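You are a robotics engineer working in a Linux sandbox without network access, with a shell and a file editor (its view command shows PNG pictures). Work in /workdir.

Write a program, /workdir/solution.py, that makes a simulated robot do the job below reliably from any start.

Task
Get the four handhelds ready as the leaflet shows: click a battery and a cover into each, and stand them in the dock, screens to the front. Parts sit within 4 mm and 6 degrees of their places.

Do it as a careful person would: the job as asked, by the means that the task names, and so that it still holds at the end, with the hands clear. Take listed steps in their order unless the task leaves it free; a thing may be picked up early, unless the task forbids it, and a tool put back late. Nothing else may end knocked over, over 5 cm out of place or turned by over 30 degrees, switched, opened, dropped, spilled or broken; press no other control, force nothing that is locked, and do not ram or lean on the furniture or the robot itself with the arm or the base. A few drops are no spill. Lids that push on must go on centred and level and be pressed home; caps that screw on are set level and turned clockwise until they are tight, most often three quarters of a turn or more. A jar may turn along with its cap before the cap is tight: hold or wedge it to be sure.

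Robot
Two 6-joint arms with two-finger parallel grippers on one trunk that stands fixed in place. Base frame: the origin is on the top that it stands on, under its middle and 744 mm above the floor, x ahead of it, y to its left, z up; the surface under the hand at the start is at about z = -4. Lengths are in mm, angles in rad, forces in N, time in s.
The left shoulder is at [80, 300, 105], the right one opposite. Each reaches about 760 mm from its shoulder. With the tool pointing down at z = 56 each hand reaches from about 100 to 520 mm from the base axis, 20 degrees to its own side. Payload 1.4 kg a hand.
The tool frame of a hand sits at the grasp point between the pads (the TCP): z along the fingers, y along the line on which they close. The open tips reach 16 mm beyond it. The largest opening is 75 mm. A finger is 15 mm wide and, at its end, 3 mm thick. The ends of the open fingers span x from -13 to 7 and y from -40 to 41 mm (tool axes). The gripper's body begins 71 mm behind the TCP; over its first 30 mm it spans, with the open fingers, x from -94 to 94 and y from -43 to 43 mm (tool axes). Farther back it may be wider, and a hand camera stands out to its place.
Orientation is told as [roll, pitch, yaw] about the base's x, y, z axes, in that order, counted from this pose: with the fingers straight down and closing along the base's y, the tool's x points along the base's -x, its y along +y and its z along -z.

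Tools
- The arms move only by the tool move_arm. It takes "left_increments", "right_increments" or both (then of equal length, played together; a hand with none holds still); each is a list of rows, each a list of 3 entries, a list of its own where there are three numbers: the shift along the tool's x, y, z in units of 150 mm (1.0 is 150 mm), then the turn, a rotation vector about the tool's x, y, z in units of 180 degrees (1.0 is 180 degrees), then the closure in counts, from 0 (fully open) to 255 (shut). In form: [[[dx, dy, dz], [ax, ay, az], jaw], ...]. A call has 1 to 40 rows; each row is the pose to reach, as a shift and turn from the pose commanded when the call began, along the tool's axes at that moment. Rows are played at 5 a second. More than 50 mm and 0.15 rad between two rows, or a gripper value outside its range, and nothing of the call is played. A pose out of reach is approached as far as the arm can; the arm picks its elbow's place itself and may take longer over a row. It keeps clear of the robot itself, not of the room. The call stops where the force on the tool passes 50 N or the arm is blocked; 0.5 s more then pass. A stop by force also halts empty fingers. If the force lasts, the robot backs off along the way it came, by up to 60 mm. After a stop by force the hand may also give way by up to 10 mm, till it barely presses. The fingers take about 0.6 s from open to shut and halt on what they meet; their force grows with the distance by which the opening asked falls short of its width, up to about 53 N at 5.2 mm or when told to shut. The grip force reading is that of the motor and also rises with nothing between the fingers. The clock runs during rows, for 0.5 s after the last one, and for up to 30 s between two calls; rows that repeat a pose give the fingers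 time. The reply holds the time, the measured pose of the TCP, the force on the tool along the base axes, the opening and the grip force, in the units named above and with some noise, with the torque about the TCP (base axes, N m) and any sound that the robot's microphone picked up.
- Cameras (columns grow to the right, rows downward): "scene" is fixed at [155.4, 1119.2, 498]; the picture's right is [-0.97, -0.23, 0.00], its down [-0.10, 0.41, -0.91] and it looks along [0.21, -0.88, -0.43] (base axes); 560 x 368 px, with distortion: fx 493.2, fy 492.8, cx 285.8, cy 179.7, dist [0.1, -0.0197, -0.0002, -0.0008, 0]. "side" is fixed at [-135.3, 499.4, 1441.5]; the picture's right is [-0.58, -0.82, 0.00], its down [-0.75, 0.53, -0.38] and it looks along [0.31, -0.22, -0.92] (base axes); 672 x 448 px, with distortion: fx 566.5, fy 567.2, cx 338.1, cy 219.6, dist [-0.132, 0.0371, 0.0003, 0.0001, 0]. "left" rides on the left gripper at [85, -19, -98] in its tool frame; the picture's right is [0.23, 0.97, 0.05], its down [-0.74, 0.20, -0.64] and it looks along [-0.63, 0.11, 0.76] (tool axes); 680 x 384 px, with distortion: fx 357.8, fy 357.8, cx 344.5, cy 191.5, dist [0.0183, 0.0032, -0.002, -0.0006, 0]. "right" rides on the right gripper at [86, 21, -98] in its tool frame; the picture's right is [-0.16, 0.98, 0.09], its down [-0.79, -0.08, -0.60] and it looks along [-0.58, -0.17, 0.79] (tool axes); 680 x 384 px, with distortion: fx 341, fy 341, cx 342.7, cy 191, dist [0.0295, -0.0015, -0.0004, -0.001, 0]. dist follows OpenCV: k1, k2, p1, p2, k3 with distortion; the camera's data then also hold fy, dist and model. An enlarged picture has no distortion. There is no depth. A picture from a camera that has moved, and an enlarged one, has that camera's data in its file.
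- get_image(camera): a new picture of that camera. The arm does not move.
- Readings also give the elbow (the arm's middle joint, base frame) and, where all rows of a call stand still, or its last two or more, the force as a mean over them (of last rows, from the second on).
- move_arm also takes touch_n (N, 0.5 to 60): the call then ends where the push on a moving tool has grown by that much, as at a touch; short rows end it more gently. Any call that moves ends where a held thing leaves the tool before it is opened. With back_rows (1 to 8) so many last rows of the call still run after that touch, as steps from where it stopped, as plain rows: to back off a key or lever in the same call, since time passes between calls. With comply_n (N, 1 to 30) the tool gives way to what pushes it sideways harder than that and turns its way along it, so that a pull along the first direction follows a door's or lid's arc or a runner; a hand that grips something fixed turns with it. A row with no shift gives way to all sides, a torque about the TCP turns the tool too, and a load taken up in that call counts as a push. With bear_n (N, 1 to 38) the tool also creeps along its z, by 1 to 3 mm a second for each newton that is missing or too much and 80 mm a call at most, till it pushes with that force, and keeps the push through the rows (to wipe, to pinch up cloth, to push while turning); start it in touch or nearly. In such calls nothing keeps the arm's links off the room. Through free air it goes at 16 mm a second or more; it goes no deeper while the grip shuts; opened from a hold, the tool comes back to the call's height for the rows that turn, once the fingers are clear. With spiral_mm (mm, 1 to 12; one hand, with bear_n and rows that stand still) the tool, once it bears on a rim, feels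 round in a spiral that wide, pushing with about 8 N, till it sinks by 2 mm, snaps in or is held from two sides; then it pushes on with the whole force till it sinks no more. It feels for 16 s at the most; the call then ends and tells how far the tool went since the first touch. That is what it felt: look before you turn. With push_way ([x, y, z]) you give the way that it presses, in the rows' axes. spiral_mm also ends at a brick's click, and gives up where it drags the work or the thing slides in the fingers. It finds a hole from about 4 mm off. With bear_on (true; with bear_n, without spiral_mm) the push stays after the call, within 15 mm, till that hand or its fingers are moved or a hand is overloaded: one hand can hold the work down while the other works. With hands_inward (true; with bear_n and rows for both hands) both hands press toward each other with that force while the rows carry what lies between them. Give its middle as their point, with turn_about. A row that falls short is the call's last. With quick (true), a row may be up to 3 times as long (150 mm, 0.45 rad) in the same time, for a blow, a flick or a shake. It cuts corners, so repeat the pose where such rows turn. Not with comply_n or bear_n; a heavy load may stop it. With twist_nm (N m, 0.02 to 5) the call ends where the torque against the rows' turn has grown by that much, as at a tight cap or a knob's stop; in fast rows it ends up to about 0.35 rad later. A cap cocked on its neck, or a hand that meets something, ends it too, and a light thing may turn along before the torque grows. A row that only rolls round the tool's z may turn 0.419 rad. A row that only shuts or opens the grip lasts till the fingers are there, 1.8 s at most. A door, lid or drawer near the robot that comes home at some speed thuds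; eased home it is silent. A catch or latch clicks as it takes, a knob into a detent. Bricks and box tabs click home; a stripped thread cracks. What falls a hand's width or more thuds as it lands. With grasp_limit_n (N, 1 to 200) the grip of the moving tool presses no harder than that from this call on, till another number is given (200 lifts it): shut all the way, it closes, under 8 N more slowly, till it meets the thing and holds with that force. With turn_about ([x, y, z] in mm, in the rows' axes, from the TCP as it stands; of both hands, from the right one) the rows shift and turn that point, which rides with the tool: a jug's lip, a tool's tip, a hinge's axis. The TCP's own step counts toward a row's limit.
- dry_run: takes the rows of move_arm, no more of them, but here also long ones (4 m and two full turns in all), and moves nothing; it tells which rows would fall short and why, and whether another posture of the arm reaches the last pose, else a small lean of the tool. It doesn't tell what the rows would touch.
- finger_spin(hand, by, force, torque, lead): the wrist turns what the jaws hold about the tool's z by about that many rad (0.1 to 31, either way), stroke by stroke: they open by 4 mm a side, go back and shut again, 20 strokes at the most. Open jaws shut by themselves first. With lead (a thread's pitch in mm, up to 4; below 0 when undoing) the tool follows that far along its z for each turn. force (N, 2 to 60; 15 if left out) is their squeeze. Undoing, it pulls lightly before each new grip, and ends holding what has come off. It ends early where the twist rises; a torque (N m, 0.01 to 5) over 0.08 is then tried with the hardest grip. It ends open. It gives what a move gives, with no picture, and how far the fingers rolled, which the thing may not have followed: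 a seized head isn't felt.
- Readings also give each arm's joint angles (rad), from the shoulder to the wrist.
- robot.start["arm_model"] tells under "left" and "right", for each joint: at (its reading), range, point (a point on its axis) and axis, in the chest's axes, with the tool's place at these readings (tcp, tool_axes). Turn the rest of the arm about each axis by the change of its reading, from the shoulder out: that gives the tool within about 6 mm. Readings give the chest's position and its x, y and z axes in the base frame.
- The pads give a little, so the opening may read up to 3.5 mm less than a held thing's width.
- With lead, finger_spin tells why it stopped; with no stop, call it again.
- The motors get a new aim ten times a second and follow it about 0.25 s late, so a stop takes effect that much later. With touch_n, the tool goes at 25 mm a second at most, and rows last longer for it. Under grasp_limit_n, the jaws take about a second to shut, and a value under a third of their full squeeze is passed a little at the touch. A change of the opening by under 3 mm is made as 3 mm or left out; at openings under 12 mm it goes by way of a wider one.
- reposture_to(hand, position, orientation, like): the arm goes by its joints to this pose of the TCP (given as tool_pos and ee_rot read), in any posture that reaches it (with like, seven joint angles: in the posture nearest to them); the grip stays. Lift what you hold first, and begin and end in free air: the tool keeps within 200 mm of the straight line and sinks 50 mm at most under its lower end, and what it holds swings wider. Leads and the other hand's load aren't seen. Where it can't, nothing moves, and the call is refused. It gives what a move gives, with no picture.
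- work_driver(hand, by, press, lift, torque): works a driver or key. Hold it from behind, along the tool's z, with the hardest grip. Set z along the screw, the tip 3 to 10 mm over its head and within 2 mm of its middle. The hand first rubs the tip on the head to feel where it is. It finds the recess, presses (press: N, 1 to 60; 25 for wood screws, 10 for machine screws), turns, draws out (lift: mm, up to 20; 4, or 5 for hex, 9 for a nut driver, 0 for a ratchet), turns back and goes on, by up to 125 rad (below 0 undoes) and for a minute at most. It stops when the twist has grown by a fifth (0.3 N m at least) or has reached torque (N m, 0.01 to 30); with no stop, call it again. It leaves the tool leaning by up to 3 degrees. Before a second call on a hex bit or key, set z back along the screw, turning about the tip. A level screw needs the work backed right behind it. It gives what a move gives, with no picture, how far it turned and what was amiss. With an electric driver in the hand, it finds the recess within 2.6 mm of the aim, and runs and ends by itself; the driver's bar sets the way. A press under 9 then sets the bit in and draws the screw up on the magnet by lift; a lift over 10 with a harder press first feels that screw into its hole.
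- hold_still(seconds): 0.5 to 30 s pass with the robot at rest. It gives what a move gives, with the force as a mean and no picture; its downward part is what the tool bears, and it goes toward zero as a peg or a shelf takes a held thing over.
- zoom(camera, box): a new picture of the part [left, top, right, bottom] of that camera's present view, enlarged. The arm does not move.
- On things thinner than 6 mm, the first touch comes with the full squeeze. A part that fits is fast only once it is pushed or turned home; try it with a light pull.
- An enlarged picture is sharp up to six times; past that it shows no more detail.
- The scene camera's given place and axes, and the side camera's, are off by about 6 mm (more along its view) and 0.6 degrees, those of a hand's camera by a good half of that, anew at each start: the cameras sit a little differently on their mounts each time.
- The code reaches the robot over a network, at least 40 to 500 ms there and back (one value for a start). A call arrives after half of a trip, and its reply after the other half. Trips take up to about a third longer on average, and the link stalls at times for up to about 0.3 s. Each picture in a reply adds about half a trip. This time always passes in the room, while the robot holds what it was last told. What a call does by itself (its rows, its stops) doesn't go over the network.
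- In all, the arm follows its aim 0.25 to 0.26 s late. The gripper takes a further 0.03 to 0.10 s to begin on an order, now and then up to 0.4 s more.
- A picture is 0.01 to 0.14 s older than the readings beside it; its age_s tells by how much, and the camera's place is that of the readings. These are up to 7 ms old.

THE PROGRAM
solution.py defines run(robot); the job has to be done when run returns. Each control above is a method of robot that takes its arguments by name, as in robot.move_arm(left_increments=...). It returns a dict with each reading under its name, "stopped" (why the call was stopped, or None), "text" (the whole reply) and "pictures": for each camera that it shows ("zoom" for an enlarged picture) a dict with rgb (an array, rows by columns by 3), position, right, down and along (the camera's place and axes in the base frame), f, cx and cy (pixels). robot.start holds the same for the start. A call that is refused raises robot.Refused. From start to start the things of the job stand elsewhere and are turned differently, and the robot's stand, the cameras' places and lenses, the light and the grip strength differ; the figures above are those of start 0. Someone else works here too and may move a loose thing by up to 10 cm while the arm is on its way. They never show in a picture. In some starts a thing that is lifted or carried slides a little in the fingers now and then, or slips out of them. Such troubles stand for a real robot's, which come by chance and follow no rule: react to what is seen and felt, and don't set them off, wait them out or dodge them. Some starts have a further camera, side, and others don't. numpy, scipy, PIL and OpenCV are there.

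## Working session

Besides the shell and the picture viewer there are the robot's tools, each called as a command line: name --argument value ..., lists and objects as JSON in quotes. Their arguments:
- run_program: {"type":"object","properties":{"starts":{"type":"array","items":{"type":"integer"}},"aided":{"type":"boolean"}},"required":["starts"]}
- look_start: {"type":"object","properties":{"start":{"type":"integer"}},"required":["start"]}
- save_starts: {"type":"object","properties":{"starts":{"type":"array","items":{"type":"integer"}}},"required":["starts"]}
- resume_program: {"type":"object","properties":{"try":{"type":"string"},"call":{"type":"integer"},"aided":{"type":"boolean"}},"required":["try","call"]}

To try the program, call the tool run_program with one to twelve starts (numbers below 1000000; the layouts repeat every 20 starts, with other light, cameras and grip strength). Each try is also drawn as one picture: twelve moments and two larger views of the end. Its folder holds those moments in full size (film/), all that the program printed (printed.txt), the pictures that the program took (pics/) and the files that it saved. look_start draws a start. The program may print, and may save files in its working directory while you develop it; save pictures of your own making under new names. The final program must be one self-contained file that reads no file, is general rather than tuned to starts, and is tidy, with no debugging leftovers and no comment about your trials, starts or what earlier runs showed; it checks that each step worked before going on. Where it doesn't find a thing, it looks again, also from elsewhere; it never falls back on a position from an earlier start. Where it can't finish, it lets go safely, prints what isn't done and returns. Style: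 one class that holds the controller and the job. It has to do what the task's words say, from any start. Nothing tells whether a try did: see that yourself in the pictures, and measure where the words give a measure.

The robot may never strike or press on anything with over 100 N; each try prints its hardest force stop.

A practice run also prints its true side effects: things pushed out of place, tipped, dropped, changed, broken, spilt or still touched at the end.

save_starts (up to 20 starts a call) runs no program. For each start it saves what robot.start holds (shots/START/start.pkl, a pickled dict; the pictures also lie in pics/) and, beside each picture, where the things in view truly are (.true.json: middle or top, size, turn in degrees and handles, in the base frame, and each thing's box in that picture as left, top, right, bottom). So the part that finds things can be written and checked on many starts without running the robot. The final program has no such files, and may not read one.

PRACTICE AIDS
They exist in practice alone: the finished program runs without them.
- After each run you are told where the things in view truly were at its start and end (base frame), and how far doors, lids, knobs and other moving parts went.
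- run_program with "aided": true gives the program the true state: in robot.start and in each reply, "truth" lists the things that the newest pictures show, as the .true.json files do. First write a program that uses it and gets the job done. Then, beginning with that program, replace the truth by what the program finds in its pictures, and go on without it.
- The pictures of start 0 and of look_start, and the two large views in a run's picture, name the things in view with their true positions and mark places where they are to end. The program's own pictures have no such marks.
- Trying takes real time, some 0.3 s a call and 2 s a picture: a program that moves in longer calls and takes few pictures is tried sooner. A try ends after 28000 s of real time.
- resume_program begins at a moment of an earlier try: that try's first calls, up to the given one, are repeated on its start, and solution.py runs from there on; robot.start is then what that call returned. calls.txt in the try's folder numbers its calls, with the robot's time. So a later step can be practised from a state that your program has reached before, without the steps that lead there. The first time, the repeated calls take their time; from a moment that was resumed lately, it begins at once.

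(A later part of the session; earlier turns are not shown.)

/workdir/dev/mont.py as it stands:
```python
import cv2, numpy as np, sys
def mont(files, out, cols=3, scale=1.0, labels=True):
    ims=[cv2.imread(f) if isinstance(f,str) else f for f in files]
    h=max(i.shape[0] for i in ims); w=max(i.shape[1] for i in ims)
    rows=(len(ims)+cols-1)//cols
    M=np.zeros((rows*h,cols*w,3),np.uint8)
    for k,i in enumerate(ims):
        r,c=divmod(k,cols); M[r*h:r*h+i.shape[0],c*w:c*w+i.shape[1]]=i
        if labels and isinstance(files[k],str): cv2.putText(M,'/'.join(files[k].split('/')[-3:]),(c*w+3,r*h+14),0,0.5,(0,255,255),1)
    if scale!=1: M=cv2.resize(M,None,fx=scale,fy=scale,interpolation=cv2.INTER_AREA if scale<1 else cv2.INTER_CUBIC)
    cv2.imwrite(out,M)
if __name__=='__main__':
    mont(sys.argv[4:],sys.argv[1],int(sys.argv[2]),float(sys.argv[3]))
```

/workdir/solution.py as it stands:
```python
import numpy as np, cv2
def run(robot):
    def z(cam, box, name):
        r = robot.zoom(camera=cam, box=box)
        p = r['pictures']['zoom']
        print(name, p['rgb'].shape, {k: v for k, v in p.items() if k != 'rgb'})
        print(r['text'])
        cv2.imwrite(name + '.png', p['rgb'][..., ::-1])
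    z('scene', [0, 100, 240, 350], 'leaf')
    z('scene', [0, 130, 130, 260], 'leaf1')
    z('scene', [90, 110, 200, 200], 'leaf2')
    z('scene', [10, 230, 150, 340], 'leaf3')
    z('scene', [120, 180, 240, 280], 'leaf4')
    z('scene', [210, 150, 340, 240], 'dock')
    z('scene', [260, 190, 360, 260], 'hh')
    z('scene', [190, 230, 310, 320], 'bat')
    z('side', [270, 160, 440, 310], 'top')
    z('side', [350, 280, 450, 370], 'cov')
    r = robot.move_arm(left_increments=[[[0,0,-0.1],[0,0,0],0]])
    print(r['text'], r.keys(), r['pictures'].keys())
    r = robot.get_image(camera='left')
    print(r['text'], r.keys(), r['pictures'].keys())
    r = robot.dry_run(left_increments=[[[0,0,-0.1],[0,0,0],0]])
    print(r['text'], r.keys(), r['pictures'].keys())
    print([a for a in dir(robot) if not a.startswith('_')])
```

View /workdir/dev/m1.png

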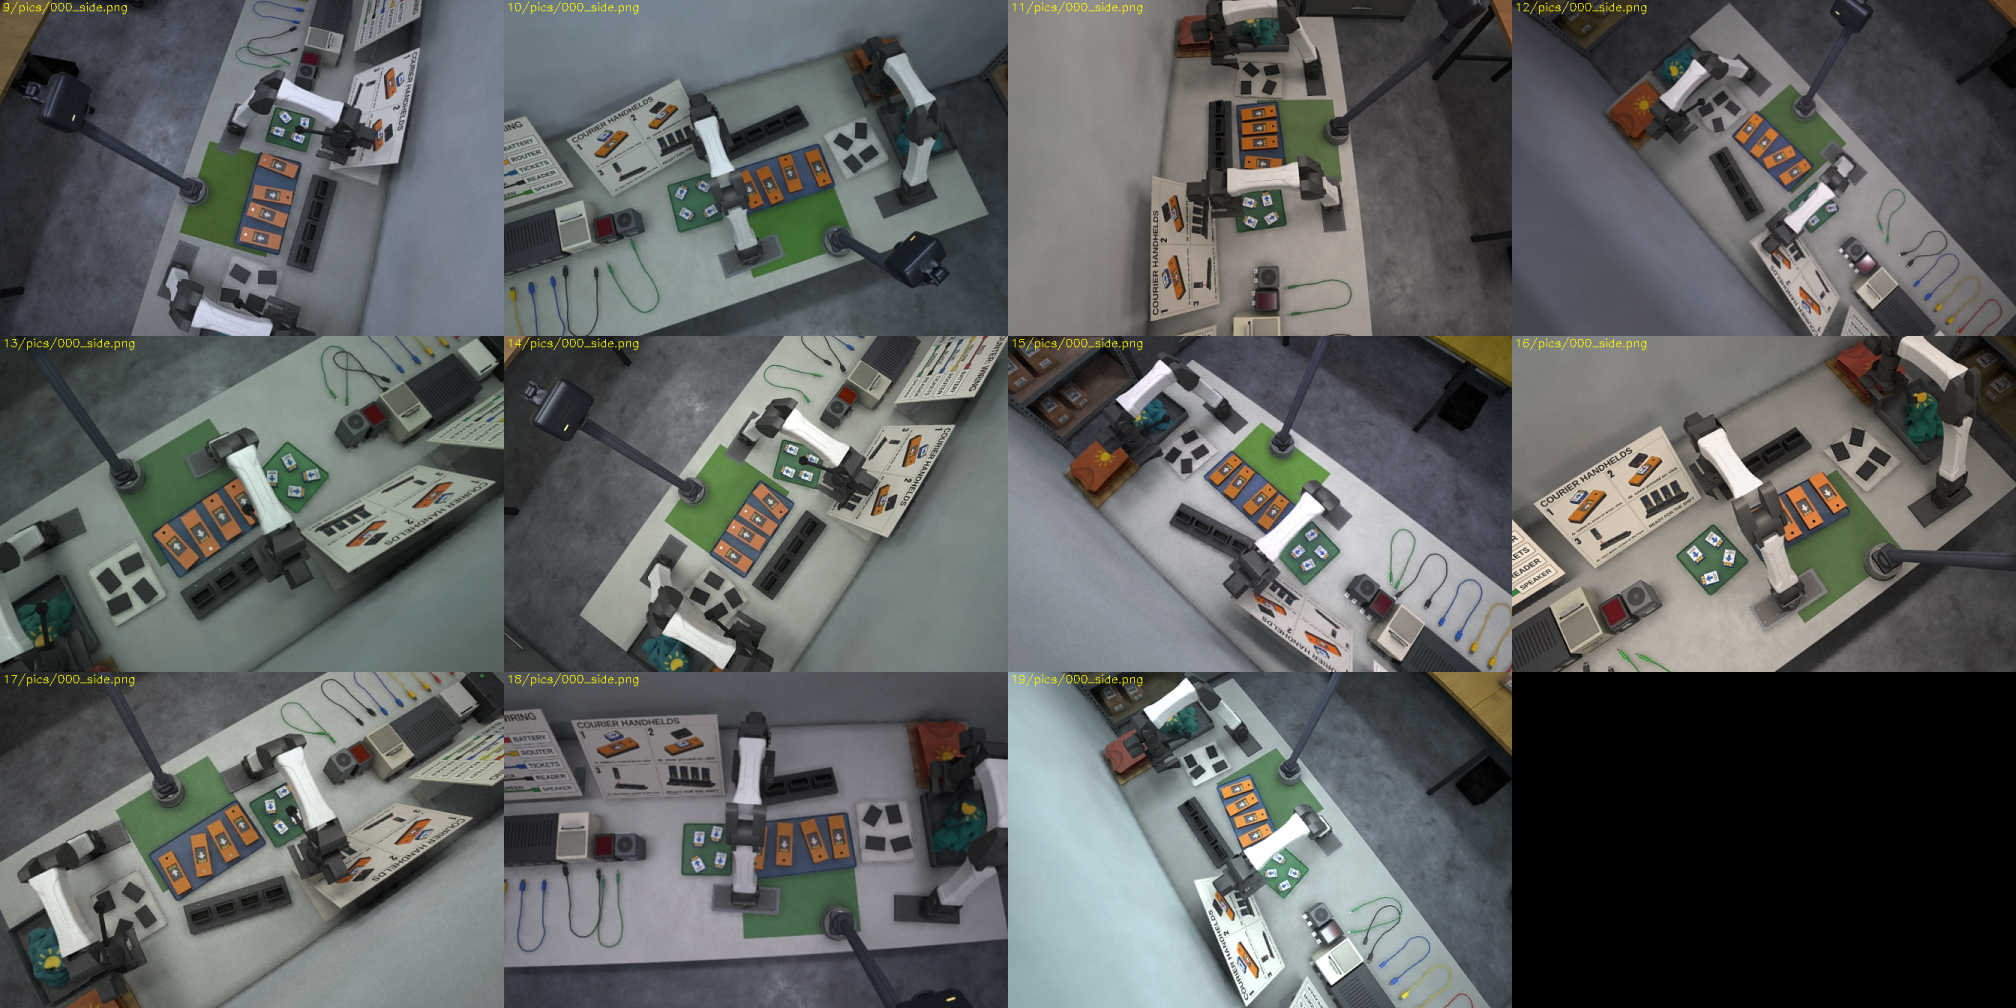

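```bash
cd /workdir; mkdir -p src; cat > src/a_geom.py <<'E'
import itertools
import math

import cv2
import numpy as np
from scipy import ndimage
from scipy.optimize import least_squares
from scipy.spatial.transform import Rotation

HANDS = ("left", "right")
OTHER = {"left": "right", "right": "left"}
DOWN = np.diag([-1.0, 1.0, -1.0, 1.0])  # the tool pointing down, closing along y


# ---------------------------------------------------------------- poses (4 x 4, mm)

def shift(x=0.0, y=0.0, z=0.0):
    pose = np.eye(4)
    pose[:3, 3] = x, y, z
    return pose


def turn(x=0.0, y=0.0, z=0.0):
    """The turn by a rotation vector in degrees."""
    return nudge(np.r_[0.0, 0.0, 0.0, np.radians([x, y, z])])


def nudge(v):
    """The pose of a shift (mm) and a rotation vector (rad)."""
    pose = np.eye(4)
    pose[:3, :3] = cv2.Rodrigues(np.array(v[3:6], float))[0]
    pose[:3, 3] = v[:3]
    return pose


def inverse(pose):
    out = np.eye(4)
    out[:3, :3] = pose[:3, :3].T
    out[:3, 3] = -pose[:3, :3].T @ pose[:3, 3]
    return out


def apply(pose, points):
    return np.asarray(points, float) @ pose[:3, :3].T + pose[:3, 3]


def rotvec(matrix):
    m = matrix
    v = 0.5 * np.array([m[2, 1] - m[1, 2], m[0, 2] - m[2, 0], m[1, 0] - m[0, 1]])
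    sine, cosine = math.sqrt(v @ v), 0.5 * (m[0, 0] + m[1, 1] + m[2, 2] - 1)
    if cosine < -0.9:
        return Rotation.from_matrix(m[:3, :3]).as_rotvec()
    return v if sine < 1e-9 else v * (math.atan2(sine, cosine) / sine)


def offset(a, b):
    """Shift and rotation vector that lead from pose a to pose b, in the outer axes."""
    return np.concatenate([b[:3, 3] - a[:3, 3], rotvec(b[:3, :3] @ a[:3, :3].T)])


def moved(pose, v):
    """The pose shifted, and turned about its own origin, in the outer axes."""
    out = nudge(v)
    out[:3, :3] = out[:3, :3] @ pose[:3, :3]
    out[:3, 3] += pose[:3, 3]
    return out


def gap(a, b):
    """Distance (mm) and angle (degrees) between two poses."""
    v = offset(a, b)
    return np.linalg.norm(v[:3]), math.degrees(np.linalg.norm(v[3:]))


def heading(pose):
    return math.degrees(math.atan2(pose[1, 0], pose[0, 0]))


def lean(pose):
    return math.degrees(math.acos(np.clip(pose[2, 2], -1, 1)))


def lying(x, y, z, yaw):
    return shift(x, y, z) @ turn(z=yaw)
E
cat > dev/kin0.py <<'E'
exec(open('/workdir/src/a_geom.py').read())
import pickle
np.set_printoptions(precision=2,suppress=True,linewidth=200)
S=pickle.load(open('/workdir/shots/0/start.pkl','rb'))
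m=S['arm_model']['left']; idx=[0,1,3,4,5,6]
at=np.array(m['at'])[idx]; P=np.array(m['point'])[idx]+[0,0,105]; A=np.array(m['axis'])[idx]
T0=np.eye(4); T0[:3,:3]=np.array(m['tool_axes']).T; T0[:3,3]=np.array(m['tcp'])+[0,0,105]
def fk(q):
    T=np.eye(4); pts=[]
    for i in range(6):
        pts.append((apply(T,P[i]),T[:3,:3]@A[i]))
        T=T@shift(*P[i])@nudge(np.r_[0,0,0,A[i]*(q[i]-at[i])])@shift(*-P[i])
    return T@T0,pts
for q in [[0,0,np.pi/2,np.pi/2,np.pi/2,0],[0,0,np.pi/2,0,np.pi/2,0],[0,0,0,0,np.pi/2,0]]:
    T,p=fk(q); print(T); [print(a,b) for a,b in p]
print(Rotation.from_euler('xyz',S['left_ee_rot']).as_matrix()@np.diag([-1,1,-1])*100, T0*100)
E
python3 dev/kin0.py; grep -o "truth.*" runs/002_start3/printed.txt | head -3
```

```text
[[ -1.     0.    -0.   281.  ]
 [  0.     1.    -0.   299.97]
 [ -0.    -0.    -1.   188.75]
 [  0.     0.     0.     1.  ]]
[ 60.  300.   64.1] [ 0.  0. -1.]
[ 80.   299.98 105.  ] [-0.  1.  0.]
[ 79.99 299.92 369.06] [-0.  1.  0.]
[324.95 299.93 429.02] [-0.  1.  0.]
[364.42 299.99 355.  ] [ 1.  0. -0.]
[325.01 300.   319.72] [0. 0. 1.]
[[  0.     0.     1.   565.22]
 [  0.     1.    -0.   299.97]
 [ -1.     0.    -0.   385.07]
 [  0.     0.     0.     1.  ]]
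[ 60.  300.   64.1] [ 0.  0. -1.]
[ 80.   299.98 105.  ] [-0.  1.  0.]
[ 79.99 299.92 369.06] [-0.  1.  0.]
[324.95 299.93 429.02] [-0.  1.  0.]
[398.97 299.99 468.49] [0. 0. 1.]
[434.25 300.   429.08] [-1.  0.  0.]
[[  1.    -0.    -0.    63.97]
 [  0.     1.    -0.   299.97]
 [  0.     0.     1.   854.3 ]
 [  0.     0.     0.     1.  ]]
[ 60.  300.   64.1] [ 0.  0. -1.]
[ 80.   299.98 105.  ] [-0.  1.  0.]
[ 79.99 299.92 369.06] [-0.  1.  0.]
[ 20.03 299.93 614.03] [-0.  1.  0.]
[-19.44 299.98 688.05] [-1. -0.  0.]
[ 19.97 300.   723.33] [ 0.  0. -1.]
[[-100.    -0.5    0.3]
 [  -0.5  100.    -0.5]
 [  -0.3   -0.5 -100. ]] [[ -100.      -0.5      0.31 39840.  ]
 [   -0.5    100.      -0.5  29740.  ]
 [   -0.31    -0.5   -100.   13250.  ]
 [    0.       0.       0.     100.  ]]
truth', 'pictures']) dict_keys([])
truth', 'pictures']) dict_keys(['left'])
truth', 'pictures']) dict_keys([])
```

```bash
cd /workdir; cat > src/b_arm.py <<'E'


# ---------------------------------------------------------------- kinematics

JOINTS = [0, 1, 3, 4, 5, 6]  # the third reading belongs to no joint
SQUARE = np.array([0, 0, np.pi / 2, np.pi / 2, np.pi / 2, 0])  # upper arm up, tool down


class Arm:
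    """Kinematics of one arm: a yaw joint, three parallel joints, a side tilt and a roll."""

    def __init__(self, model, chest):
        self.limits = np.array(model["range"], float)[JOINTS]
        self.at = np.array(model["at"], float)[JOINTS]
        self.points = np.array(model["point"], float)[JOINTS] + chest
        self.axes = np.array(model["axis"], float)[JOINTS]
        self.axes /= np.linalg.norm(self.axes, axis=1)[:, None]
        self.tool = shift(*(np.array(model["tcp"]) + chest))
        self.tool[:3, :3] = Rotation.from_matrix(np.array(model["tool_axes"]).T).as_matrix()
        self.tool, self.points, self.axes = self.chain(SQUARE)
        self.at = SQUARE
        p = self.points
        self.foot = p[0, :2]
        self.sense = np.sign([self.axes[0, 2], self.axes[4, 0], self.axes[5, 2]])
        self.wrist = apply(inverse(self.tool), [p[5, 0], p[5, 1], p[4, 2]])
        self.shoulder = np.array([p[1, 0] - p[0, 0], p[1, 2]])
        self.upper = p[2, 2] - p[1, 2]
        self.fore = math.hypot(p[3, 0] - p[2, 0], p[3, 2] - p[2, 2])
        self.crook = math.atan2(p[3, 2] - p[2, 2], p[3, 0] - p[2, 0])
        self.neck = p[3, 2] - p[4, 2]

    def chain(self, q):
        """The tool's pose, and a point and the direction of each joint's axis."""
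        rot, pos = np.eye(3), np.zeros(3)
        points, axes = np.empty((6, 3)), np.empty((6, 3))
        for i in range(6):
            points[i], axes[i] = rot @ self.points[i] + pos, rot @ self.axes[i]
            rot = rot @ cv2.Rodrigues(self.axes[i] * (q[i] - self.at[i]))[0]
            pos = points[i] - rot @ self.points[i]
        pose = shift(*pos)
        pose[:3, :3] = rot
        return pose @ self.tool, points, axes

    def pose(self, q):
        return self.chain(q)[0]

    def posture(self, pose):
        """A pose as the wrist's bearing, radius and height, and the tool's pitch, tilt and roll."""
        wrist = apply(pose, self.wrist)
        dx, dy = wrist[:2] - self.foot
        bearing = math.atan2(dy, dx)
        c, s = math.cos(bearing), math.sin(bearing)
        m = np.array([[c, s, 0], [-s, c, 0], [0, 0, 1]]) @ pose[:3, :3] @ DOWN[:3, :3]
        return np.array([bearing, math.hypot(dx, dy), wrist[2], math.atan2(m[0, 2], m[2, 2]),
                         -math.asin(max(-1.0, min(1.0, m[1, 2]))), math.atan2(m[1, 0], m[1, 1])])

    def from_posture(self, posture):
        bearing, radius, height, pitch, tilt, roll = posture
        pitch, tilt, roll = np.degrees([pitch, tilt, roll])
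        return (lying(*self.foot, 0, math.degrees(bearing)) @ shift(radius, 0, height) @ turn(y=pitch)
                @ turn(x=tilt) @ turn(z=roll) @ DOWN @ shift(*-self.wrist))

    def joints(self, pose):
        """The joint angles of a pose, limits aside, or None where the arm is too short."""
        bearing, radius, height, pitch, tilt, roll = self.posture(pose)
        out = radius + self.neck * math.sin(pitch) - self.shoulder[0]
        up = height + self.neck * math.cos(pitch) - self.shoulder[1]
        cosine = (out ** 2 + up ** 2 - self.upper ** 2 - self.fore ** 2) / (2 * self.upper * self.fore)
        if abs(cosine) > 1:
            return None
        bend = math.acos(cosine)
        first = math.atan2(out, up) - math.atan2(self.fore * math.sin(bend), self.upper + self.fore * cosine)
        second = bend + self.crook
        return np.array([bearing * self.sense[0], first, second, pitch + np.pi - first - second,
                         np.pi / 2 + tilt * self.sense[1], roll * self.sense[2]])

    def slack(self, pose):
        """Degrees that the joint nearest to its end has left at a pose; below 0 out of reach."""
        q = self.joints(pose)
        if q is None:
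            return -90.0
        stretch = q[2] - self.crook - 0.25
        return math.degrees(min((q - self.limits[:, 0]).min(), (self.limits[:, 1] - q).min(), stretch))
E
cat > dev/common.py <<'E'
import pickle, json, glob, sys, os, time
for _f in sorted(glob.glob('/workdir/src/[a-y]_*.py')): exec(compile(open(_f).read(),_f,'exec'))
np.set_printoptions(precision=2,suppress=True,linewidth=200)
def start(s): return pickle.load(open(f'/workdir/shots/{s}/start.pkl','rb'))
def truth(s):
    T={}
    for f in glob.glob(f'/workdir/shots/{s%20}/pics/*.true.json'):
        for t in json.load(open(f))['things']: T[(t['name'],tuple(t['centre']))]=t
    return list(T.values())
S0=start(0)
ARMS={h:Arm(S0['arm_model'][h],np.array(S0['chest position'])) for h in HANDS}
from mont import mont
E
cd dev; python3 - <<'E'
from common import *
for h in HANDS:
    a=ARMS[h]; rng=np.random.default_rng(0)
    for i in range(3):
        q=np.array([0,0.5,1.5,0.5,1.57,0])+rng.uniform(-.7,.7,6)
        print(np.degrees(a.joints(a.pose(q))-q), gap(a.from_posture(a.posture(a.pose(q))),a.pose(q)))
a=ARMS['left']
for yaw in [0,90]:
  print('yaw',yaw)
  for z in [15,40,70,100,130,160]:
    print(z,[(r,round(a.slack(lying(60+r,300,z,yaw)@DOWN))) for r in range(80,580,40)])
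E
```

```text
[-0.   -0.   -0.01  0.01 -0.01 -0.  ] (np.float64(5.684341886080802e-14), 9.687736240841997e-15)
[-0.    0.01 -0.02  0.01 -0.01 -0.01] (np.float64(5.859285502108464e-14), 4.402527470739919e-15)
[-0.   -0.   -0.01  0.01 -0.01 -0.01] (np.float64(2.842170943040401e-14), 1.7873818749098817e-14)
[ 0.   -0.    0.01 -0.   -0.01  0.  ] (np.float64(5.684341886080802e-14), 5.9317638151940464e-15)
[ 0.   -0.01  0.01 -0.   -0.    0.  ] (np.float64(2.1316282072803006e-14), 9.404485695766444e-15)
[ 0.   -0.    0.01 -0.   -0.01  0.  ] (np.float64(0.0), 1.6155970217377852e-14)
yaw 0
15 [(80, 23), (120, 29), (160, 36), (200, 39), (240, 38), (280, 36), (320, 33), (360, 28), (400, 22), (440, 13), (480, -90), (520, -90), (560, -90)]
40 [(80, 22), (120, 28), (160, 31), (200, 32), (240, 32), (280, 30), (320, 28), (360, 23), (400, 17), (440, 8), (480, -90), (520, -90), (560, -90)]
70 [(80, 15), (120, 20), (160, 23), (200, 25), (240, 25), (280, 24), (320, 21), (360, 17), (400, 11), (440, -1), (480, -90), (520, -90), (560, -90)]
100 [(80, 8), (120, 13), (160, 16), (200, 18), (240, 18), (280, 17), (320, 15), (360, 10), (400, 3), (440, -90), (480, -90), (520, -90), (560, -90)]
130 [(80, 2), (120, 6), (160, 9), (200, 11), (240, 11), (280, 10), (320, 8), (360, 3), (400, -6), (440, -90), (480, -90), (520, -90), (560, -90)]
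160 [(80, -4), (120, 0), (160, 3), (200, 4), (240, 5), (280, 3), (320, 0), (360, -5), (400, -90), (440, -90), (480, -90), (520, -90), (560, -90)]
yaw 90
15 [(80, 19), (120, 23), (160, 29), (200, 36), (240, 38), (280, 37), (320, 36), (360, 33), (400, 29), (440, 23), (480, 14), (520, -90), (560, -90)]
40 [(80, 16), (120, 23), (160, 28), (200, 31), (240, 32), (280, 32), (320, 30), (360, 28), (400, 24), (440, 18), (480, 8), (520, -90), (560, -90)]
70 [(80, 9), (120, 15), (160, 20), (200, 24), (240, 25), (280, 25), (320, 24), (360, 21), (400, 17), (440, 11), (480, 0), (520, -90), (560, -90)]
100 [(80, 3), (120, 9), (160, 13), (200, 16), (240, 18), (280, 18), (320, 17), (360, 15), (400, 10), (440, 4), (480, -90), (520, -90), (560, -90)]
130 [(80, -3), (120, 2), (160, 7), (200, 10), (240, 11), (280, 11), (320, 10), (360, 8), (400, 3), (440, -5), (480, -90), (520, -90), (560, -90)]
160 [(80, -9), (120, -4), (160, 0), (200, 3), (240, 4), (280, 5), (320, 3), (360, 1), (400, -5), (440, -19), (480, -90), (520, -90), (560, -90)]
```

```bash
cd /workdir; cat > dev/exp_base.py <<'E'

import pickle
class Rig:
    def __init__(s, robot):
        s.robot=robot; s.r=robot.start; s.log=[]
        s.arm={h:Arm(robot.start['arm_model'][h],np.array([0,0,105.])) for h in HANDS}
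        s.cmd={h:s.read(h) for h in HANDS}; s.jaw={h:0 for h in HANDS}
        s.truth=robot.start.get('truth')
    def read(s,h):
        T=shift(*s.r[h+'_tool_pos']); T[:3,:3]=Rotation.from_euler('xyz',s.r[h+'_ee_rot']).as_matrix(); return T@DOWN
    def play(s,h,poses,**kw):
        for k in range(0,len(poses),40):
            ps=poses[k:k+40]; inv=inverse(s.cmd[h])
            rows=[[list((inv@p)[:3,3]/150),list(rotvec(inv@p)/np.pi),s.jaw[h]] for p in ps]
            s.r=s.robot.move_arm(**{h+'_increments':rows},**kw)
            s.cmd[h]=ps[-1]
            s.log.append(('move',h,ps[-1],{k:v for k,v in s.r.items() if k!='pictures'}))
            v=offset(ps[-1],s.read(h))
            extra=[l for l in s.r['text'].split('\n') if not l.startswith(('left','right','chest','clock'))]
            print(s.r['clock'],h,'at',s.read(h)[:3,3],'err',v[:3].round(1),np.degrees(v[3:]).round(1),'F',s.r[h+'_force'],'op',s.r[h+'_opening'],s.r[h+'_gripper_force'],extra)
            if s.r['stopped']:
                s.cmd[h]=s.read(h); return False
        return True
    def go(s,h,T,mm=35,rad=0.12,**kw):
        a=s.arm[h]; p0,p1=a.posture(s.cmd[h]),a.posture(T)
        if a.slack(T)<0: print('SLACK',a.slack(T))
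        n=1
        while True:
            ps=[a.from_posture(p0+(p1-p0)*t) for t in np.linspace(0,1,n+1)]
            g=np.array([gap(x,y) for x,y in zip(ps,ps[1:])]).max(0)
            if g[0]<mm and g[1]<np.degrees(rad): break
            n+=1
        return s.play(h,ps[1:],**kw)
    def pic(s,h,tag=''):
        r=s.robot.get_image(camera=h)
        s.log.append(('pic',h,r['pictures'][h],{k:v for k,v in s.r.items() if k!='pictures'},r.get('truth'),tag))
        return r['pictures'][h]
    def zoom(s,c,box,tag=''):
        r=s.robot.zoom(camera=c,box=[int(b) for b in box])
        s.log.append(('zoom',c,r['pictures']['zoom'],{k:v for k,v in s.r.items() if k!='pictures'},r.get('truth'),tag))
    def zoomat(s,c,P,size,tag=''):
        p=s.robot.start['pictures'][c]; d=np.array(P)-p['position']; z=d@p['along']
        x,y=d@p['right']/z,d@p['down']/z; k=1+p['dist'][0]*(x*x+y*y)
        u,v=p['cx']+p['f']*x*k,p['cy']+p['f']*y*k; w=size/2*p['f']/z
        H,W=p['rgb'].shape[:2]
        try: s.zoom(c,[max(0,u-w*1.5),max(0,v-w),min(W,u+w*1.5),min(H,v+w)],tag)
        except s.robot.Refused as e: print('refused',e)
    def grip(s,h,j,**kw):
        s.jaw[h]=j; s.play(h,[s.cmd[h]]*2,**kw)
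    def save(s):
        pickle.dump((s.robot.start,s.log),open('log.pkl','wb'))
def run(robot):
    s=Rig(robot)
    try: exp(s)
    finally: s.save()
E
cat > dev/e1.py <<'E'
def exp(s):
    print(s.truth)
    rng=np.random.default_rng(1)
    for h,sg in (('left',1),('right',-1)):
        a=s.arm[h]
        def P(b,r,z,pitch=0,tilt=0,roll=0): return a.from_posture([np.radians(b*sg),r,z+166,np.radians(pitch),np.radians(tilt*sg),np.radians(roll*sg)])
        s.go(h,P(0,250,140)); s.pic(h)
        for j in (85,140,255,0):
            s.grip(h,j); s.pic(h,'jaw')
        for v in [(30,200,135),(0,170,130),(-25,220,140),(-50,280,145),(-60,330,135,0,0,60),(-45,330,135,0,0,45),(-30,330,135,0,0,30),(-30,380,110,0,0,-50),(-45,400,100,0,0,45),(-35,440,100,-5,0,35),(-35,400,170,-20,0,35),(-35,400,130,0,20,35),(-35,400,130,0,-20,35),(-40,330,100,15,0,40),(-40,330,70,0,0,40),(-40,330,70,0,0,-40),(-20,280,70,0,0,20),(10,260,70),(10,260,45),(10,260,45,0,0,90),(10,260,45,0,0,-90),(10,260,80,0,0,0),(20,220,140)]:
            s.go(h,P(*v)); s.pic(h)
    for t in s.truth:
        if t['name'] in ('charging dock',): 
            s.zoomat('side',t['centre'],330,t['name']); s.zoomat('scene',t['centre'],200,t['name'])
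        if t['name'] in ('handheld',): s.zoomat('side',t['centre'],170,t['name'])
E
cat src/a_geom.py src/b_arm.py dev/exp_base.py dev/e1.py > solution.py
```

```text
(no output)
```

run_program --starts '[3]' --aided true

```text
start 3: the program ran to its end; ended at 137 s after 118 calls; force stops 0; side effects: none; picture: runs/004_start3/film.png
truly, at the start (base frame, mm): charging dock middle [457.0, 53.0, 22.0], turned -89.0 degrees; handheld middle [273.0, 197.0, 6.0], turned -99.0 degrees; handheld middle [271.0, 121.0, 6.0], turned 80.0 degrees; handheld middle [273.0, 28.0, 6.0], turned 85.0 degrees; handheld middle [266.0, -49.0, 6.0], turned 91.0 degrees; battery middle [233.0, 393.0, 2.0], turned 104.0 degrees; battery cover middle [251.0, -210.0, 1.0], turned 74.0 degrees; battery middle [234.0, 321.0, 2.0], turned 96.0 degrees; battery cover middle [257.0, -299.0, 1.0], turned 53.0 degrees; battery middle [339.0, 380.0, 2.0], turned 61.0 degrees; battery cover middle [340.0, -215.0, 1.0], turned 90.0 degrees; battery middle [321.0, 310.0, 2.0], turned 96.0 degrees; battery cover middle [365.0, -294.0, 1.0], turned -150.0 degrees; cover tray middle [299.0, -254.0, -4.0], turned -85.0 degrees; battery tray middle [282.0, 353.0, -4.0], turned -95.0 degrees; leaflet middle [529.0, 472.0, 127.0], turned -85.0 degrees
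truly, at the end (base frame, mm): charging dock middle [457.0, 53.0, 22.0], turned -89.0 degrees; handheld middle [273.0, 197.0, 6.0], turned -99.0 degrees; handheld middle [271.0, 121.0, 6.0], turned 80.0 degrees; handheld middle [273.0, 28.0, 6.0], turned 85.0 degrees; handheld middle [266.0, -49.0, 6.0], turned 91.0 degrees; battery middle [233.0, 393.0, 2.0], turned 104.0 degrees; battery cover middle [251.0, -210.0, 1.0], turned 74.0 degrees; battery middle [234.0, 321.0, 2.0], turned 96.0 degrees; battery cover middle [257.0, -299.0, 1.0], turned 53.0 degrees; battery middle [339.0, 380.0, 2.0], turned 61.0 degrees; battery cover middle [340.0, -215.0, 1.0], turned 90.0 degrees; battery middle [321.0, 310.0, 2.0], turned 96.0 degrees; battery cover middle [365.0, -294.0, 1.0], turned -150.0 degrees; battery tray middle [282.0, 353.0, -4.0], turned -95.0 degrees; cover tray middle [299.0, -254.0, -4.0], turned -85.0 degrees; teal t-shirt middle [326.0, -516.0, 31.0], its own corners (two of the hem, then the upper outer ends) [[312.0, -482.0, -3.0], [300.0, -507.0, -3.0], [349.0, -587.0, -4.0], [253.0, -422.0, -4.0]], the middle of its top edge [351.0, -460.0, -2.0], 19% lying open
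1 []
78.0 right at [ 195.4 -379.5  134.6] err [ 0.3 -1.5 -0.1] [-0.5 -0.1 -0.1] F [1.9, -0.5, 1.0] op 75.0 0.1 []
80.1 right at [ 186.6 -299.4  128.1] err [ 0.6  0.6 -1.6] [ 0.1 -0.2  0.4] F [2.8, -0.1, 0.7] op 75.0 0.1 []
82.0 right at [ 217.7 -226.2  138.2] err [-1.8 -0.6 -1.5] [-0.1  0.2  0.4] F [-1.8, -1.8, -1.5] op 75.0 0.0 []
83.8 right at [ 210.8 -120.2  143.7] err [-0.9 -1.  -1. ] [ 0.1 -0.1  0.2] F [-1.6, -1.9, -1.2] op 75.0 0.0 []
86.5 right at [181.5 -15.1 133.9] err [ 0.5 -0.9 -0.8] [-0.   0.2  0.3] F [-1.2, -3.6, -1.9] op 75.0 0.1 []
88.2 right at [249.4 -66.4 134.8] err [0.1 0.2 0.1] [-0.1  0.1 -0.2] F [-1.3, -0.3, -3.6] op 75.0 0.1 []
89.8 right at [ 302.6 -135.   134.7] err [ 0.8 -0.   0. ] [-0.2  0.  -0.2] F [0.9, 0.9, -0.9] op 75.0 0.1 []
93.3 right at [ 381.2 -153.8  110.2] err [-0.2 -0.5  0.5] [-0.2 -0.1 -0.4] F [-4.9, -2.9, -1.8] op 75.0 0.0 []
96.8 right at [298.5 -16.6  99.9] err [-0.3  0.5  0.2] [0.1 0.1 0.2] F [1.0, 0.8, 0.9] op 75.0 0.1 []
98.5 right at [388.5 -40.   98.5] err [ 0.1 -0.8  1.4] [-0.1  0.1 -0.3] F [4.3, 2.4, 1.3] op 75.0 0.0 []
100.5 right at [392.  -36.6 167.6] err [-0.   0.1  0.2] [-0.1  0.3 -0.1] F [4.4, 3.8, 2.4] op 75.0 0.2 []
102.6 right at [ 377.3 -116.   130.3] err [ 0.1  2.4 -0.7] [0.6 0.1 0.2] F [-5.0, -2.6, -2.1] op 75.0 0.1 []
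104.9 right at [311.9 -27.2 146.5] err [-0.  -2.  -1.8] [-0.5 -0.   0. ] F [-1.1, -0.5, -0.4] op 75.0 0.0 []
106.8 right at [ 236.8 -114.4  112.2] err [ 0.1  0.4 -1.8] [0.5 0.2 0.3] F [3.3, 2.1, 0.9] op 75.0 0.0 []
108.5 right at [269.1 -87.   69. ] err [ 0.3  0.9 -0.7] [-0.1  0.3 -0.1] F [3.0, 2.5, 0.9] op 75.0 0.0 []
112.1 right at [ 305.2 -131.5   69.9] err [ 0.1 -0.3  0.2] [ 0.   0.  -0.2] F [0.9, 0.8, -0.5] op 75.0 0.0 []
115.6 right at [ 279.1 -203.9   68.5] err [-0.   0.3 -1.2] [-0.3  0.1  0.6] F [3.0, 1.3, 1.2] op 75.0 0.1 []
117.4 right at [ 272.2 -337.    69.5] err [-0.5  0.5 -0.2] [-0.2  0.  -0.2] F [2.0, 0.2, 0.4] op 75.0 0.0 []
118.7 right at [ 271.3 -337.3   45.5] err [-1.4  0.2  0.8] [-0.2  0.  -0.2] F [0.2, 0.2, 1.5] op 75.0 0.0 []
122.6 right at [ 323.6 -302.2   44.1] err [-0.1 -0.4 -0.6] [-0.1  0.2  0.3] F [-1.1, -0.2, -0.3] op 75.0 0.0 []
129.2 right at [ 307.6 -388.5   44.3] err [-0.8 -0.  -0.4] [ 0.1  0.3 -0.4] F [-2.8, 0.3, -0.8] op 75.0 0.1 []
133.2 right at [ 273.2 -338.    78.2] err [ 0.5 -0.5 -1.5] [0.1 0.1 0.4] F [0.6, 0.8, -1.2] op 75.0 0.0 []
134.9 right at [ 226.2 -360.7  139.2] err [ 0.8 -0.5 -0.5] [-0.2 -0.2  0. ] F [-0.1, -0.5, -1.5] op 75.0 0.0 []
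```

```bash
cd /workdir; head -c 900 runs/004_start3/printed.txt; echo; sed -n 2,8p runs/004_start3/printed.txt; cd dev; python3 - <<'E'
from common import *
st,log=pickle.load(open('../runs/004_start3/log.pkl','rb'))
L=[l[2]['rgb'][...,::-1] for l in log if l[0]=='pic' and l[1]=='left']
mont([L[i] for i in (0,2,3,5,6,7,8,9,10,13,14,15,19,20,23)],'m1.png',3,0.9)
E
```

```text
[{'name': 'charging dock', 'centre': [457.0, 53.0, 22.0], 'size': [352.0, 98.0, 60.0], 'yaw': -89.0, 'tilt': 0, 'foot_top_z': [-9.0, 52.0]}, {'name': 'handheld', 'centre': [273.0, 197.0, 6.0], 'size': [53.0, 147.0, 22.0], 'yaw': -99.0, 'tilt': 0, 'foot_top_z': [-5.0, 17.0]}, {'name': 'handheld', 'centre': [271.0, 121.0, 6.0], 'size': [53.0, 147.0, 22.0], 'yaw': 80.0, 'tilt': 0, 'foot_top_z': [-5.0, 17.0]}, {'name': 'handheld', 'centre': [273.0, 28.0, 6.0], 'size': [53.0, 147.0, 22.0], 'yaw': 85.0, 'tilt': 0, 'foot_top_z': [-5.0, 17.0]}, {'name': 'handheld', 'centre': [266.0, -49.0, 6.0], 'size': [53.0, 147.0, 22.0], 'yaw': 91.0, 'tilt': 0, 'foot_top_z': [-5.0, 17.0]}, {'name': 'battery', 'centre': [233.0, 393.0, 2.0], 'size': [36.0, 54.0, 14.0], 'yaw': 104.0, 'tilt': 0, 'foot_top_z': [-5.0, 9.0]}, {'name': 'battery cover', 'centre': [251.0, -210.0, 1.0], 'size': [47.0, 66.0, 11.0], 'yaw'
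1.5 left at [266.5 296.9 139.7] err [ 0.5 -3.1 -0. ] [-0.1 -0.1 -0. ] F [0.9, 0.4, 1.8] op 75.0 0.1 []
3.1 left at [265.3 297.5 139.3] err [-0.7 -2.5 -0.4] [-0.1 -0.   0.2] F [2.1, 1.3, 0.9] op 50.0 0.1 []
4.8 left at [265.4 297.4 139.3] err [-0.6 -2.6 -0.4] [-0.1 -0.   0.2] F [0.7, -0.5, 0.7] op 34.0 0.1 []
6.5 left at [265.4 297.4 139.3] err [-0.6 -2.6 -0.4] [-0.1 -0.   0.2] F [-0.4, -0.9, 0.0] op 0.0 43.6 []
8.4 left at [265.4 297.4 139.3] err [-0.6 -2.6 -0.4] [-0.1 -0.   0.2] F [-0.5, 0.1, 0.0] op 75.0 0.1 []
10.5 left at [195.5 378.7 135.1] err [0.4 0.7 0.4] [ 0.1 -0.1  0. ] F [2.0, 0.3, 1.7] op 75.0 0.1 []
12.6 left at [187.1 301.6 131.1] err [1.1 1.6 1.4] [-0.1 -0.4  0.2] F [-0.6, 0.6, 0.0] op 75.0 0.0 []
```

View /workdir/dev/m1.png

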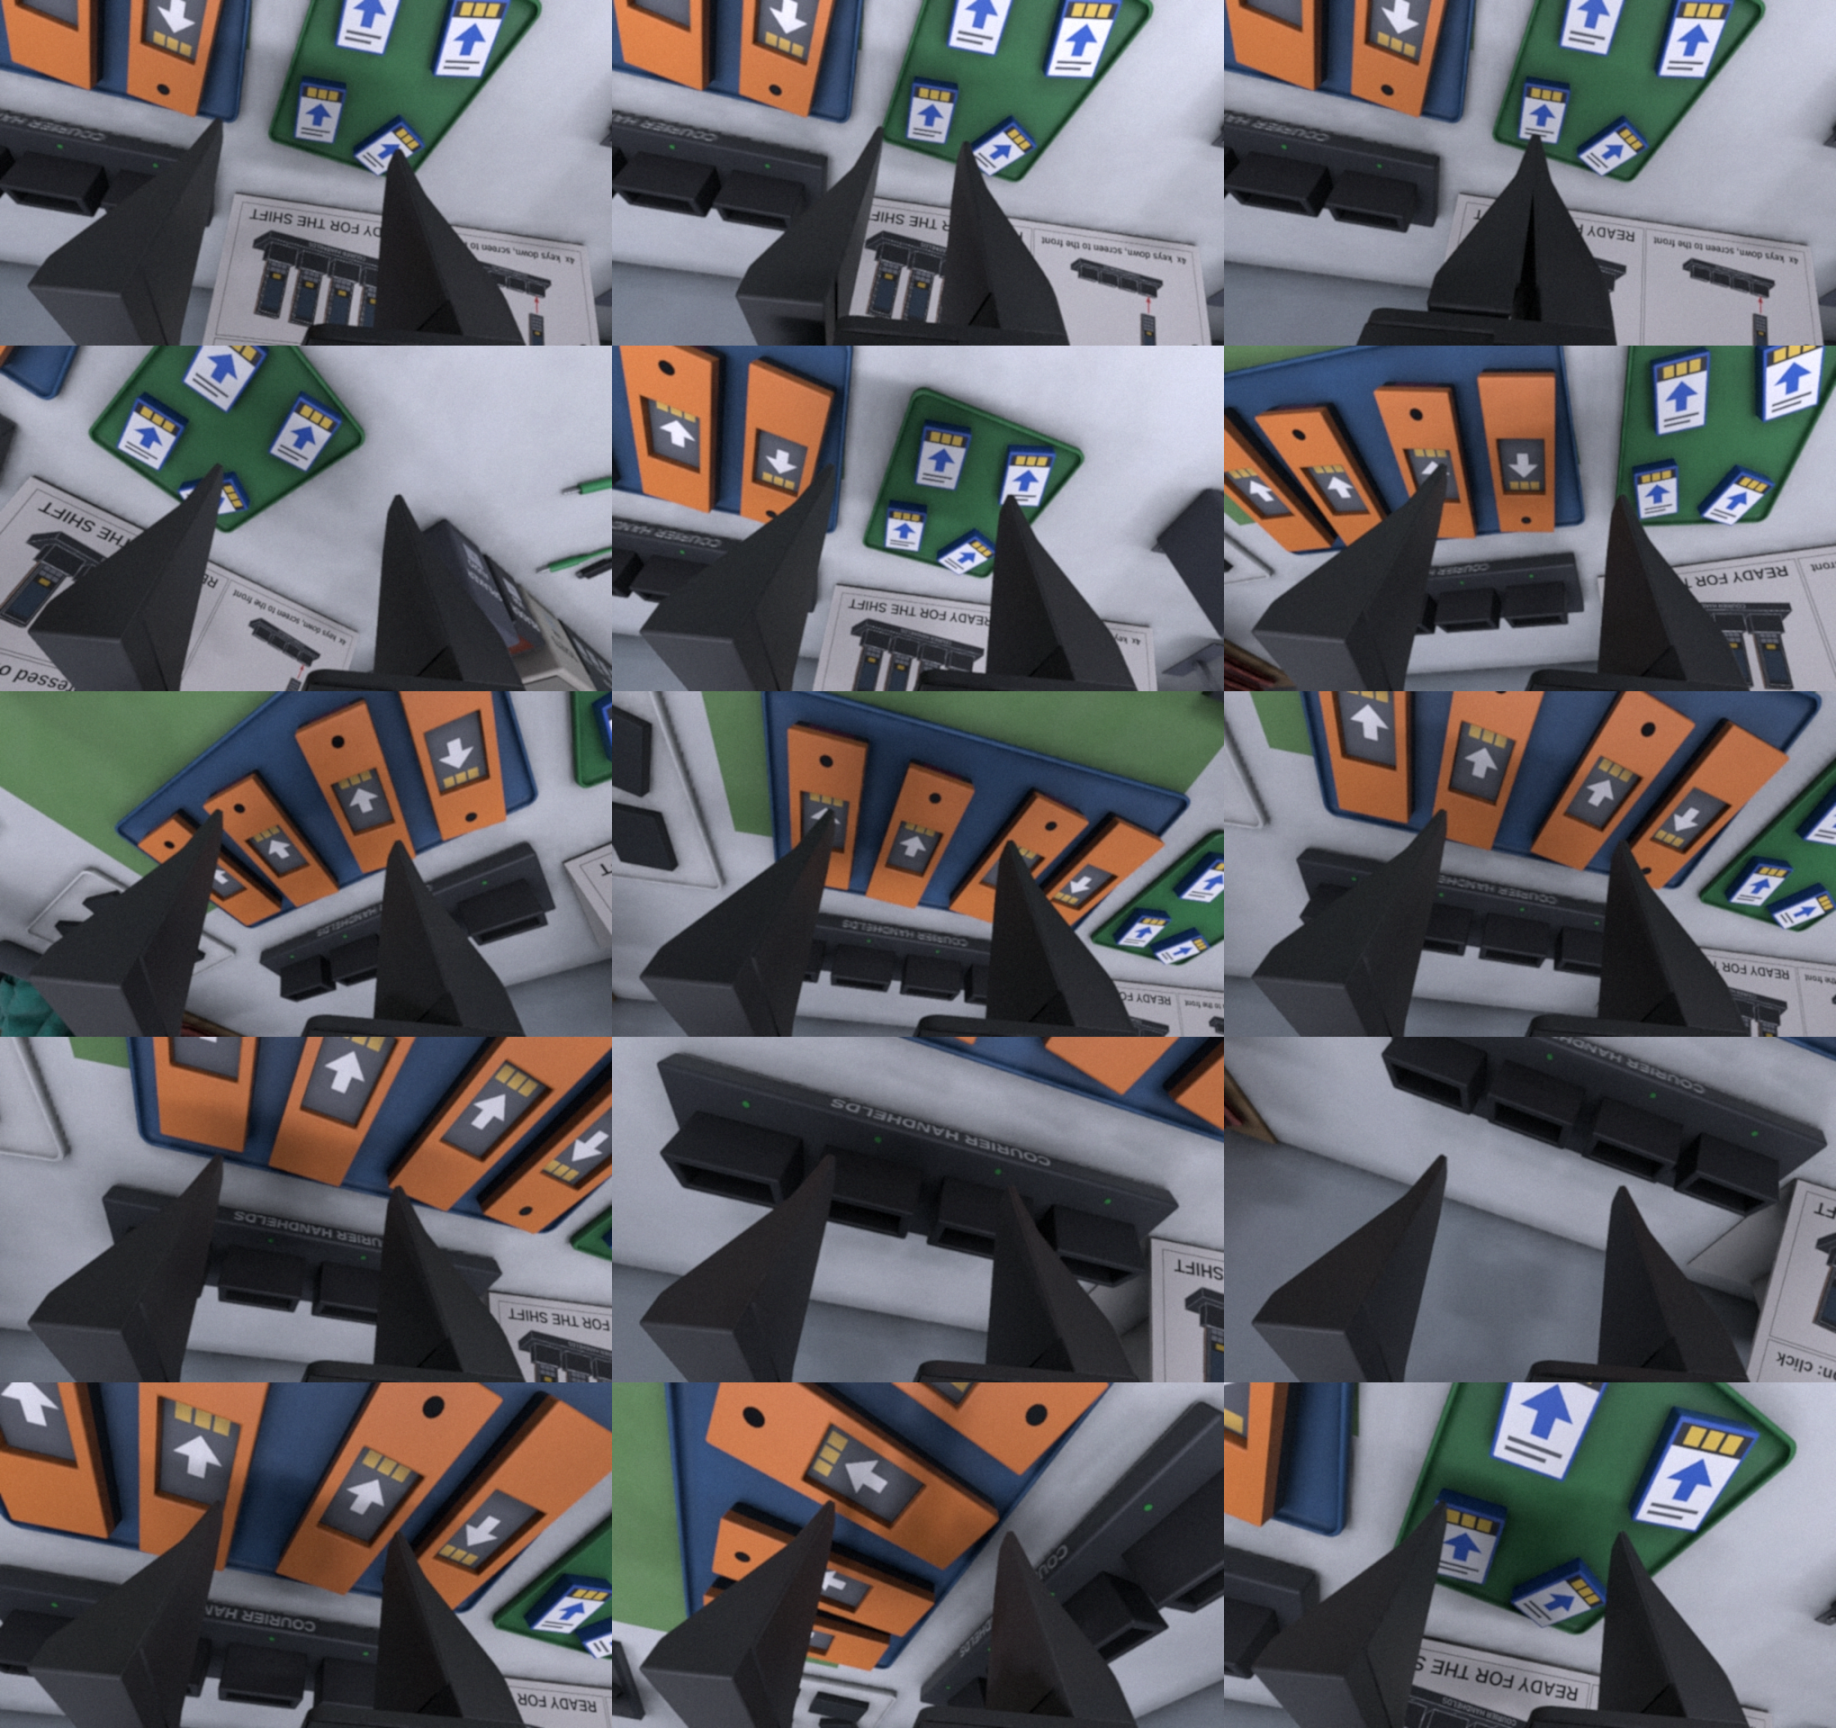

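```bash
cd /workdir; cat > dev/e2.py <<'E'
def exp(s):
    T={n:[t for t in s.truth if t['name']==n] for n in ('handheld','battery','battery cover','charging dock')}
    def hz(h,P,size,tag):
        p=s.pic(h,tag); d=np.array(P)-p['position']; z=d@p['along']
        u,v=p['cx']+p['f']*(d@p['right'])/z,p['cy']+p['f']*(d@p['down'])/z; w=size/2*p['f']/z
        s.zoom(h,[max(0,u-w*1.77),max(0,v-w),min(680,u+w*1.77),min(384,v+w)],tag)
    def look(h,P,dist,yaw,tilt):
        Rm=turn(z=yaw)@DOWN@turn(y=tilt)
        d=np.array([-np.sin(.45),0,np.cos(.45)])
        return shift(*P)@Rm@shift(*-(np.array([84,0,-96])+d*dist))
    for h,jobs in (('left',[('battery',3,170,96,26,70),('battery',1,170,96,26,70),('handheld',1,220,80,26,110),('handheld',0,220,80,26,110),('handheld',0,200,-10,0,110),('handheld',0,200,-80,0,110)]),('right',[('battery cover',2,170,-90,26,80),('battery cover',0,170,-90,26,80),('battery cover',0,170,0,0,80),('battery cover',0,190,0,-20,80)])):
        a=s.arm[h]
        s.go(h,a.from_posture([0,280,300,0,0,0]))
        for n,i,dist,yaw,tilt,size in jobs:
            P=T[n][i]['centre']; s.go(h,look(h,P,dist,yaw,tilt)); hz(h,P,size,n)
        s.go(h,a.from_posture([0,280,300,0,0,0]))
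        sg=1 if h=='left' else -1
        P=np.array(T['charging dock'][0]['centre'])+[0,sg*120,10]
        for dist,yaw,tilt in ((190,0,0),(230,0,-25),(190,-sg*60,-10),(190,-sg*90,0),(190,-sg*90,20),(230,-sg*90,-30)):
            Q=look(h,P,dist,yaw,tilt)
            if a.slack(Q)>0 and (h=='right' or yaw==0): s.go(h,Q); hz(h,P,110,'dock')
        s.go(h,a.from_posture([0,280,300,0,0,0]))
    # gripper shape
    for roll in (0,90,-90,45):
        s.go('left',s.arm['left'].from_posture([0.5,260,300,0,0,np.radians(roll)-0.5-0.7*0]))
        p=s.read('left')[:3,3]
        s.zoomat('scene',p+[0,0,100],280,'grip'); s.zoomat('scene',p+[0,0,35],130,'grip')
E
cat src/a_geom.py src/b_arm.py dev/exp_base.py dev/e2.py > solution.py
```

```text
(no output)
```

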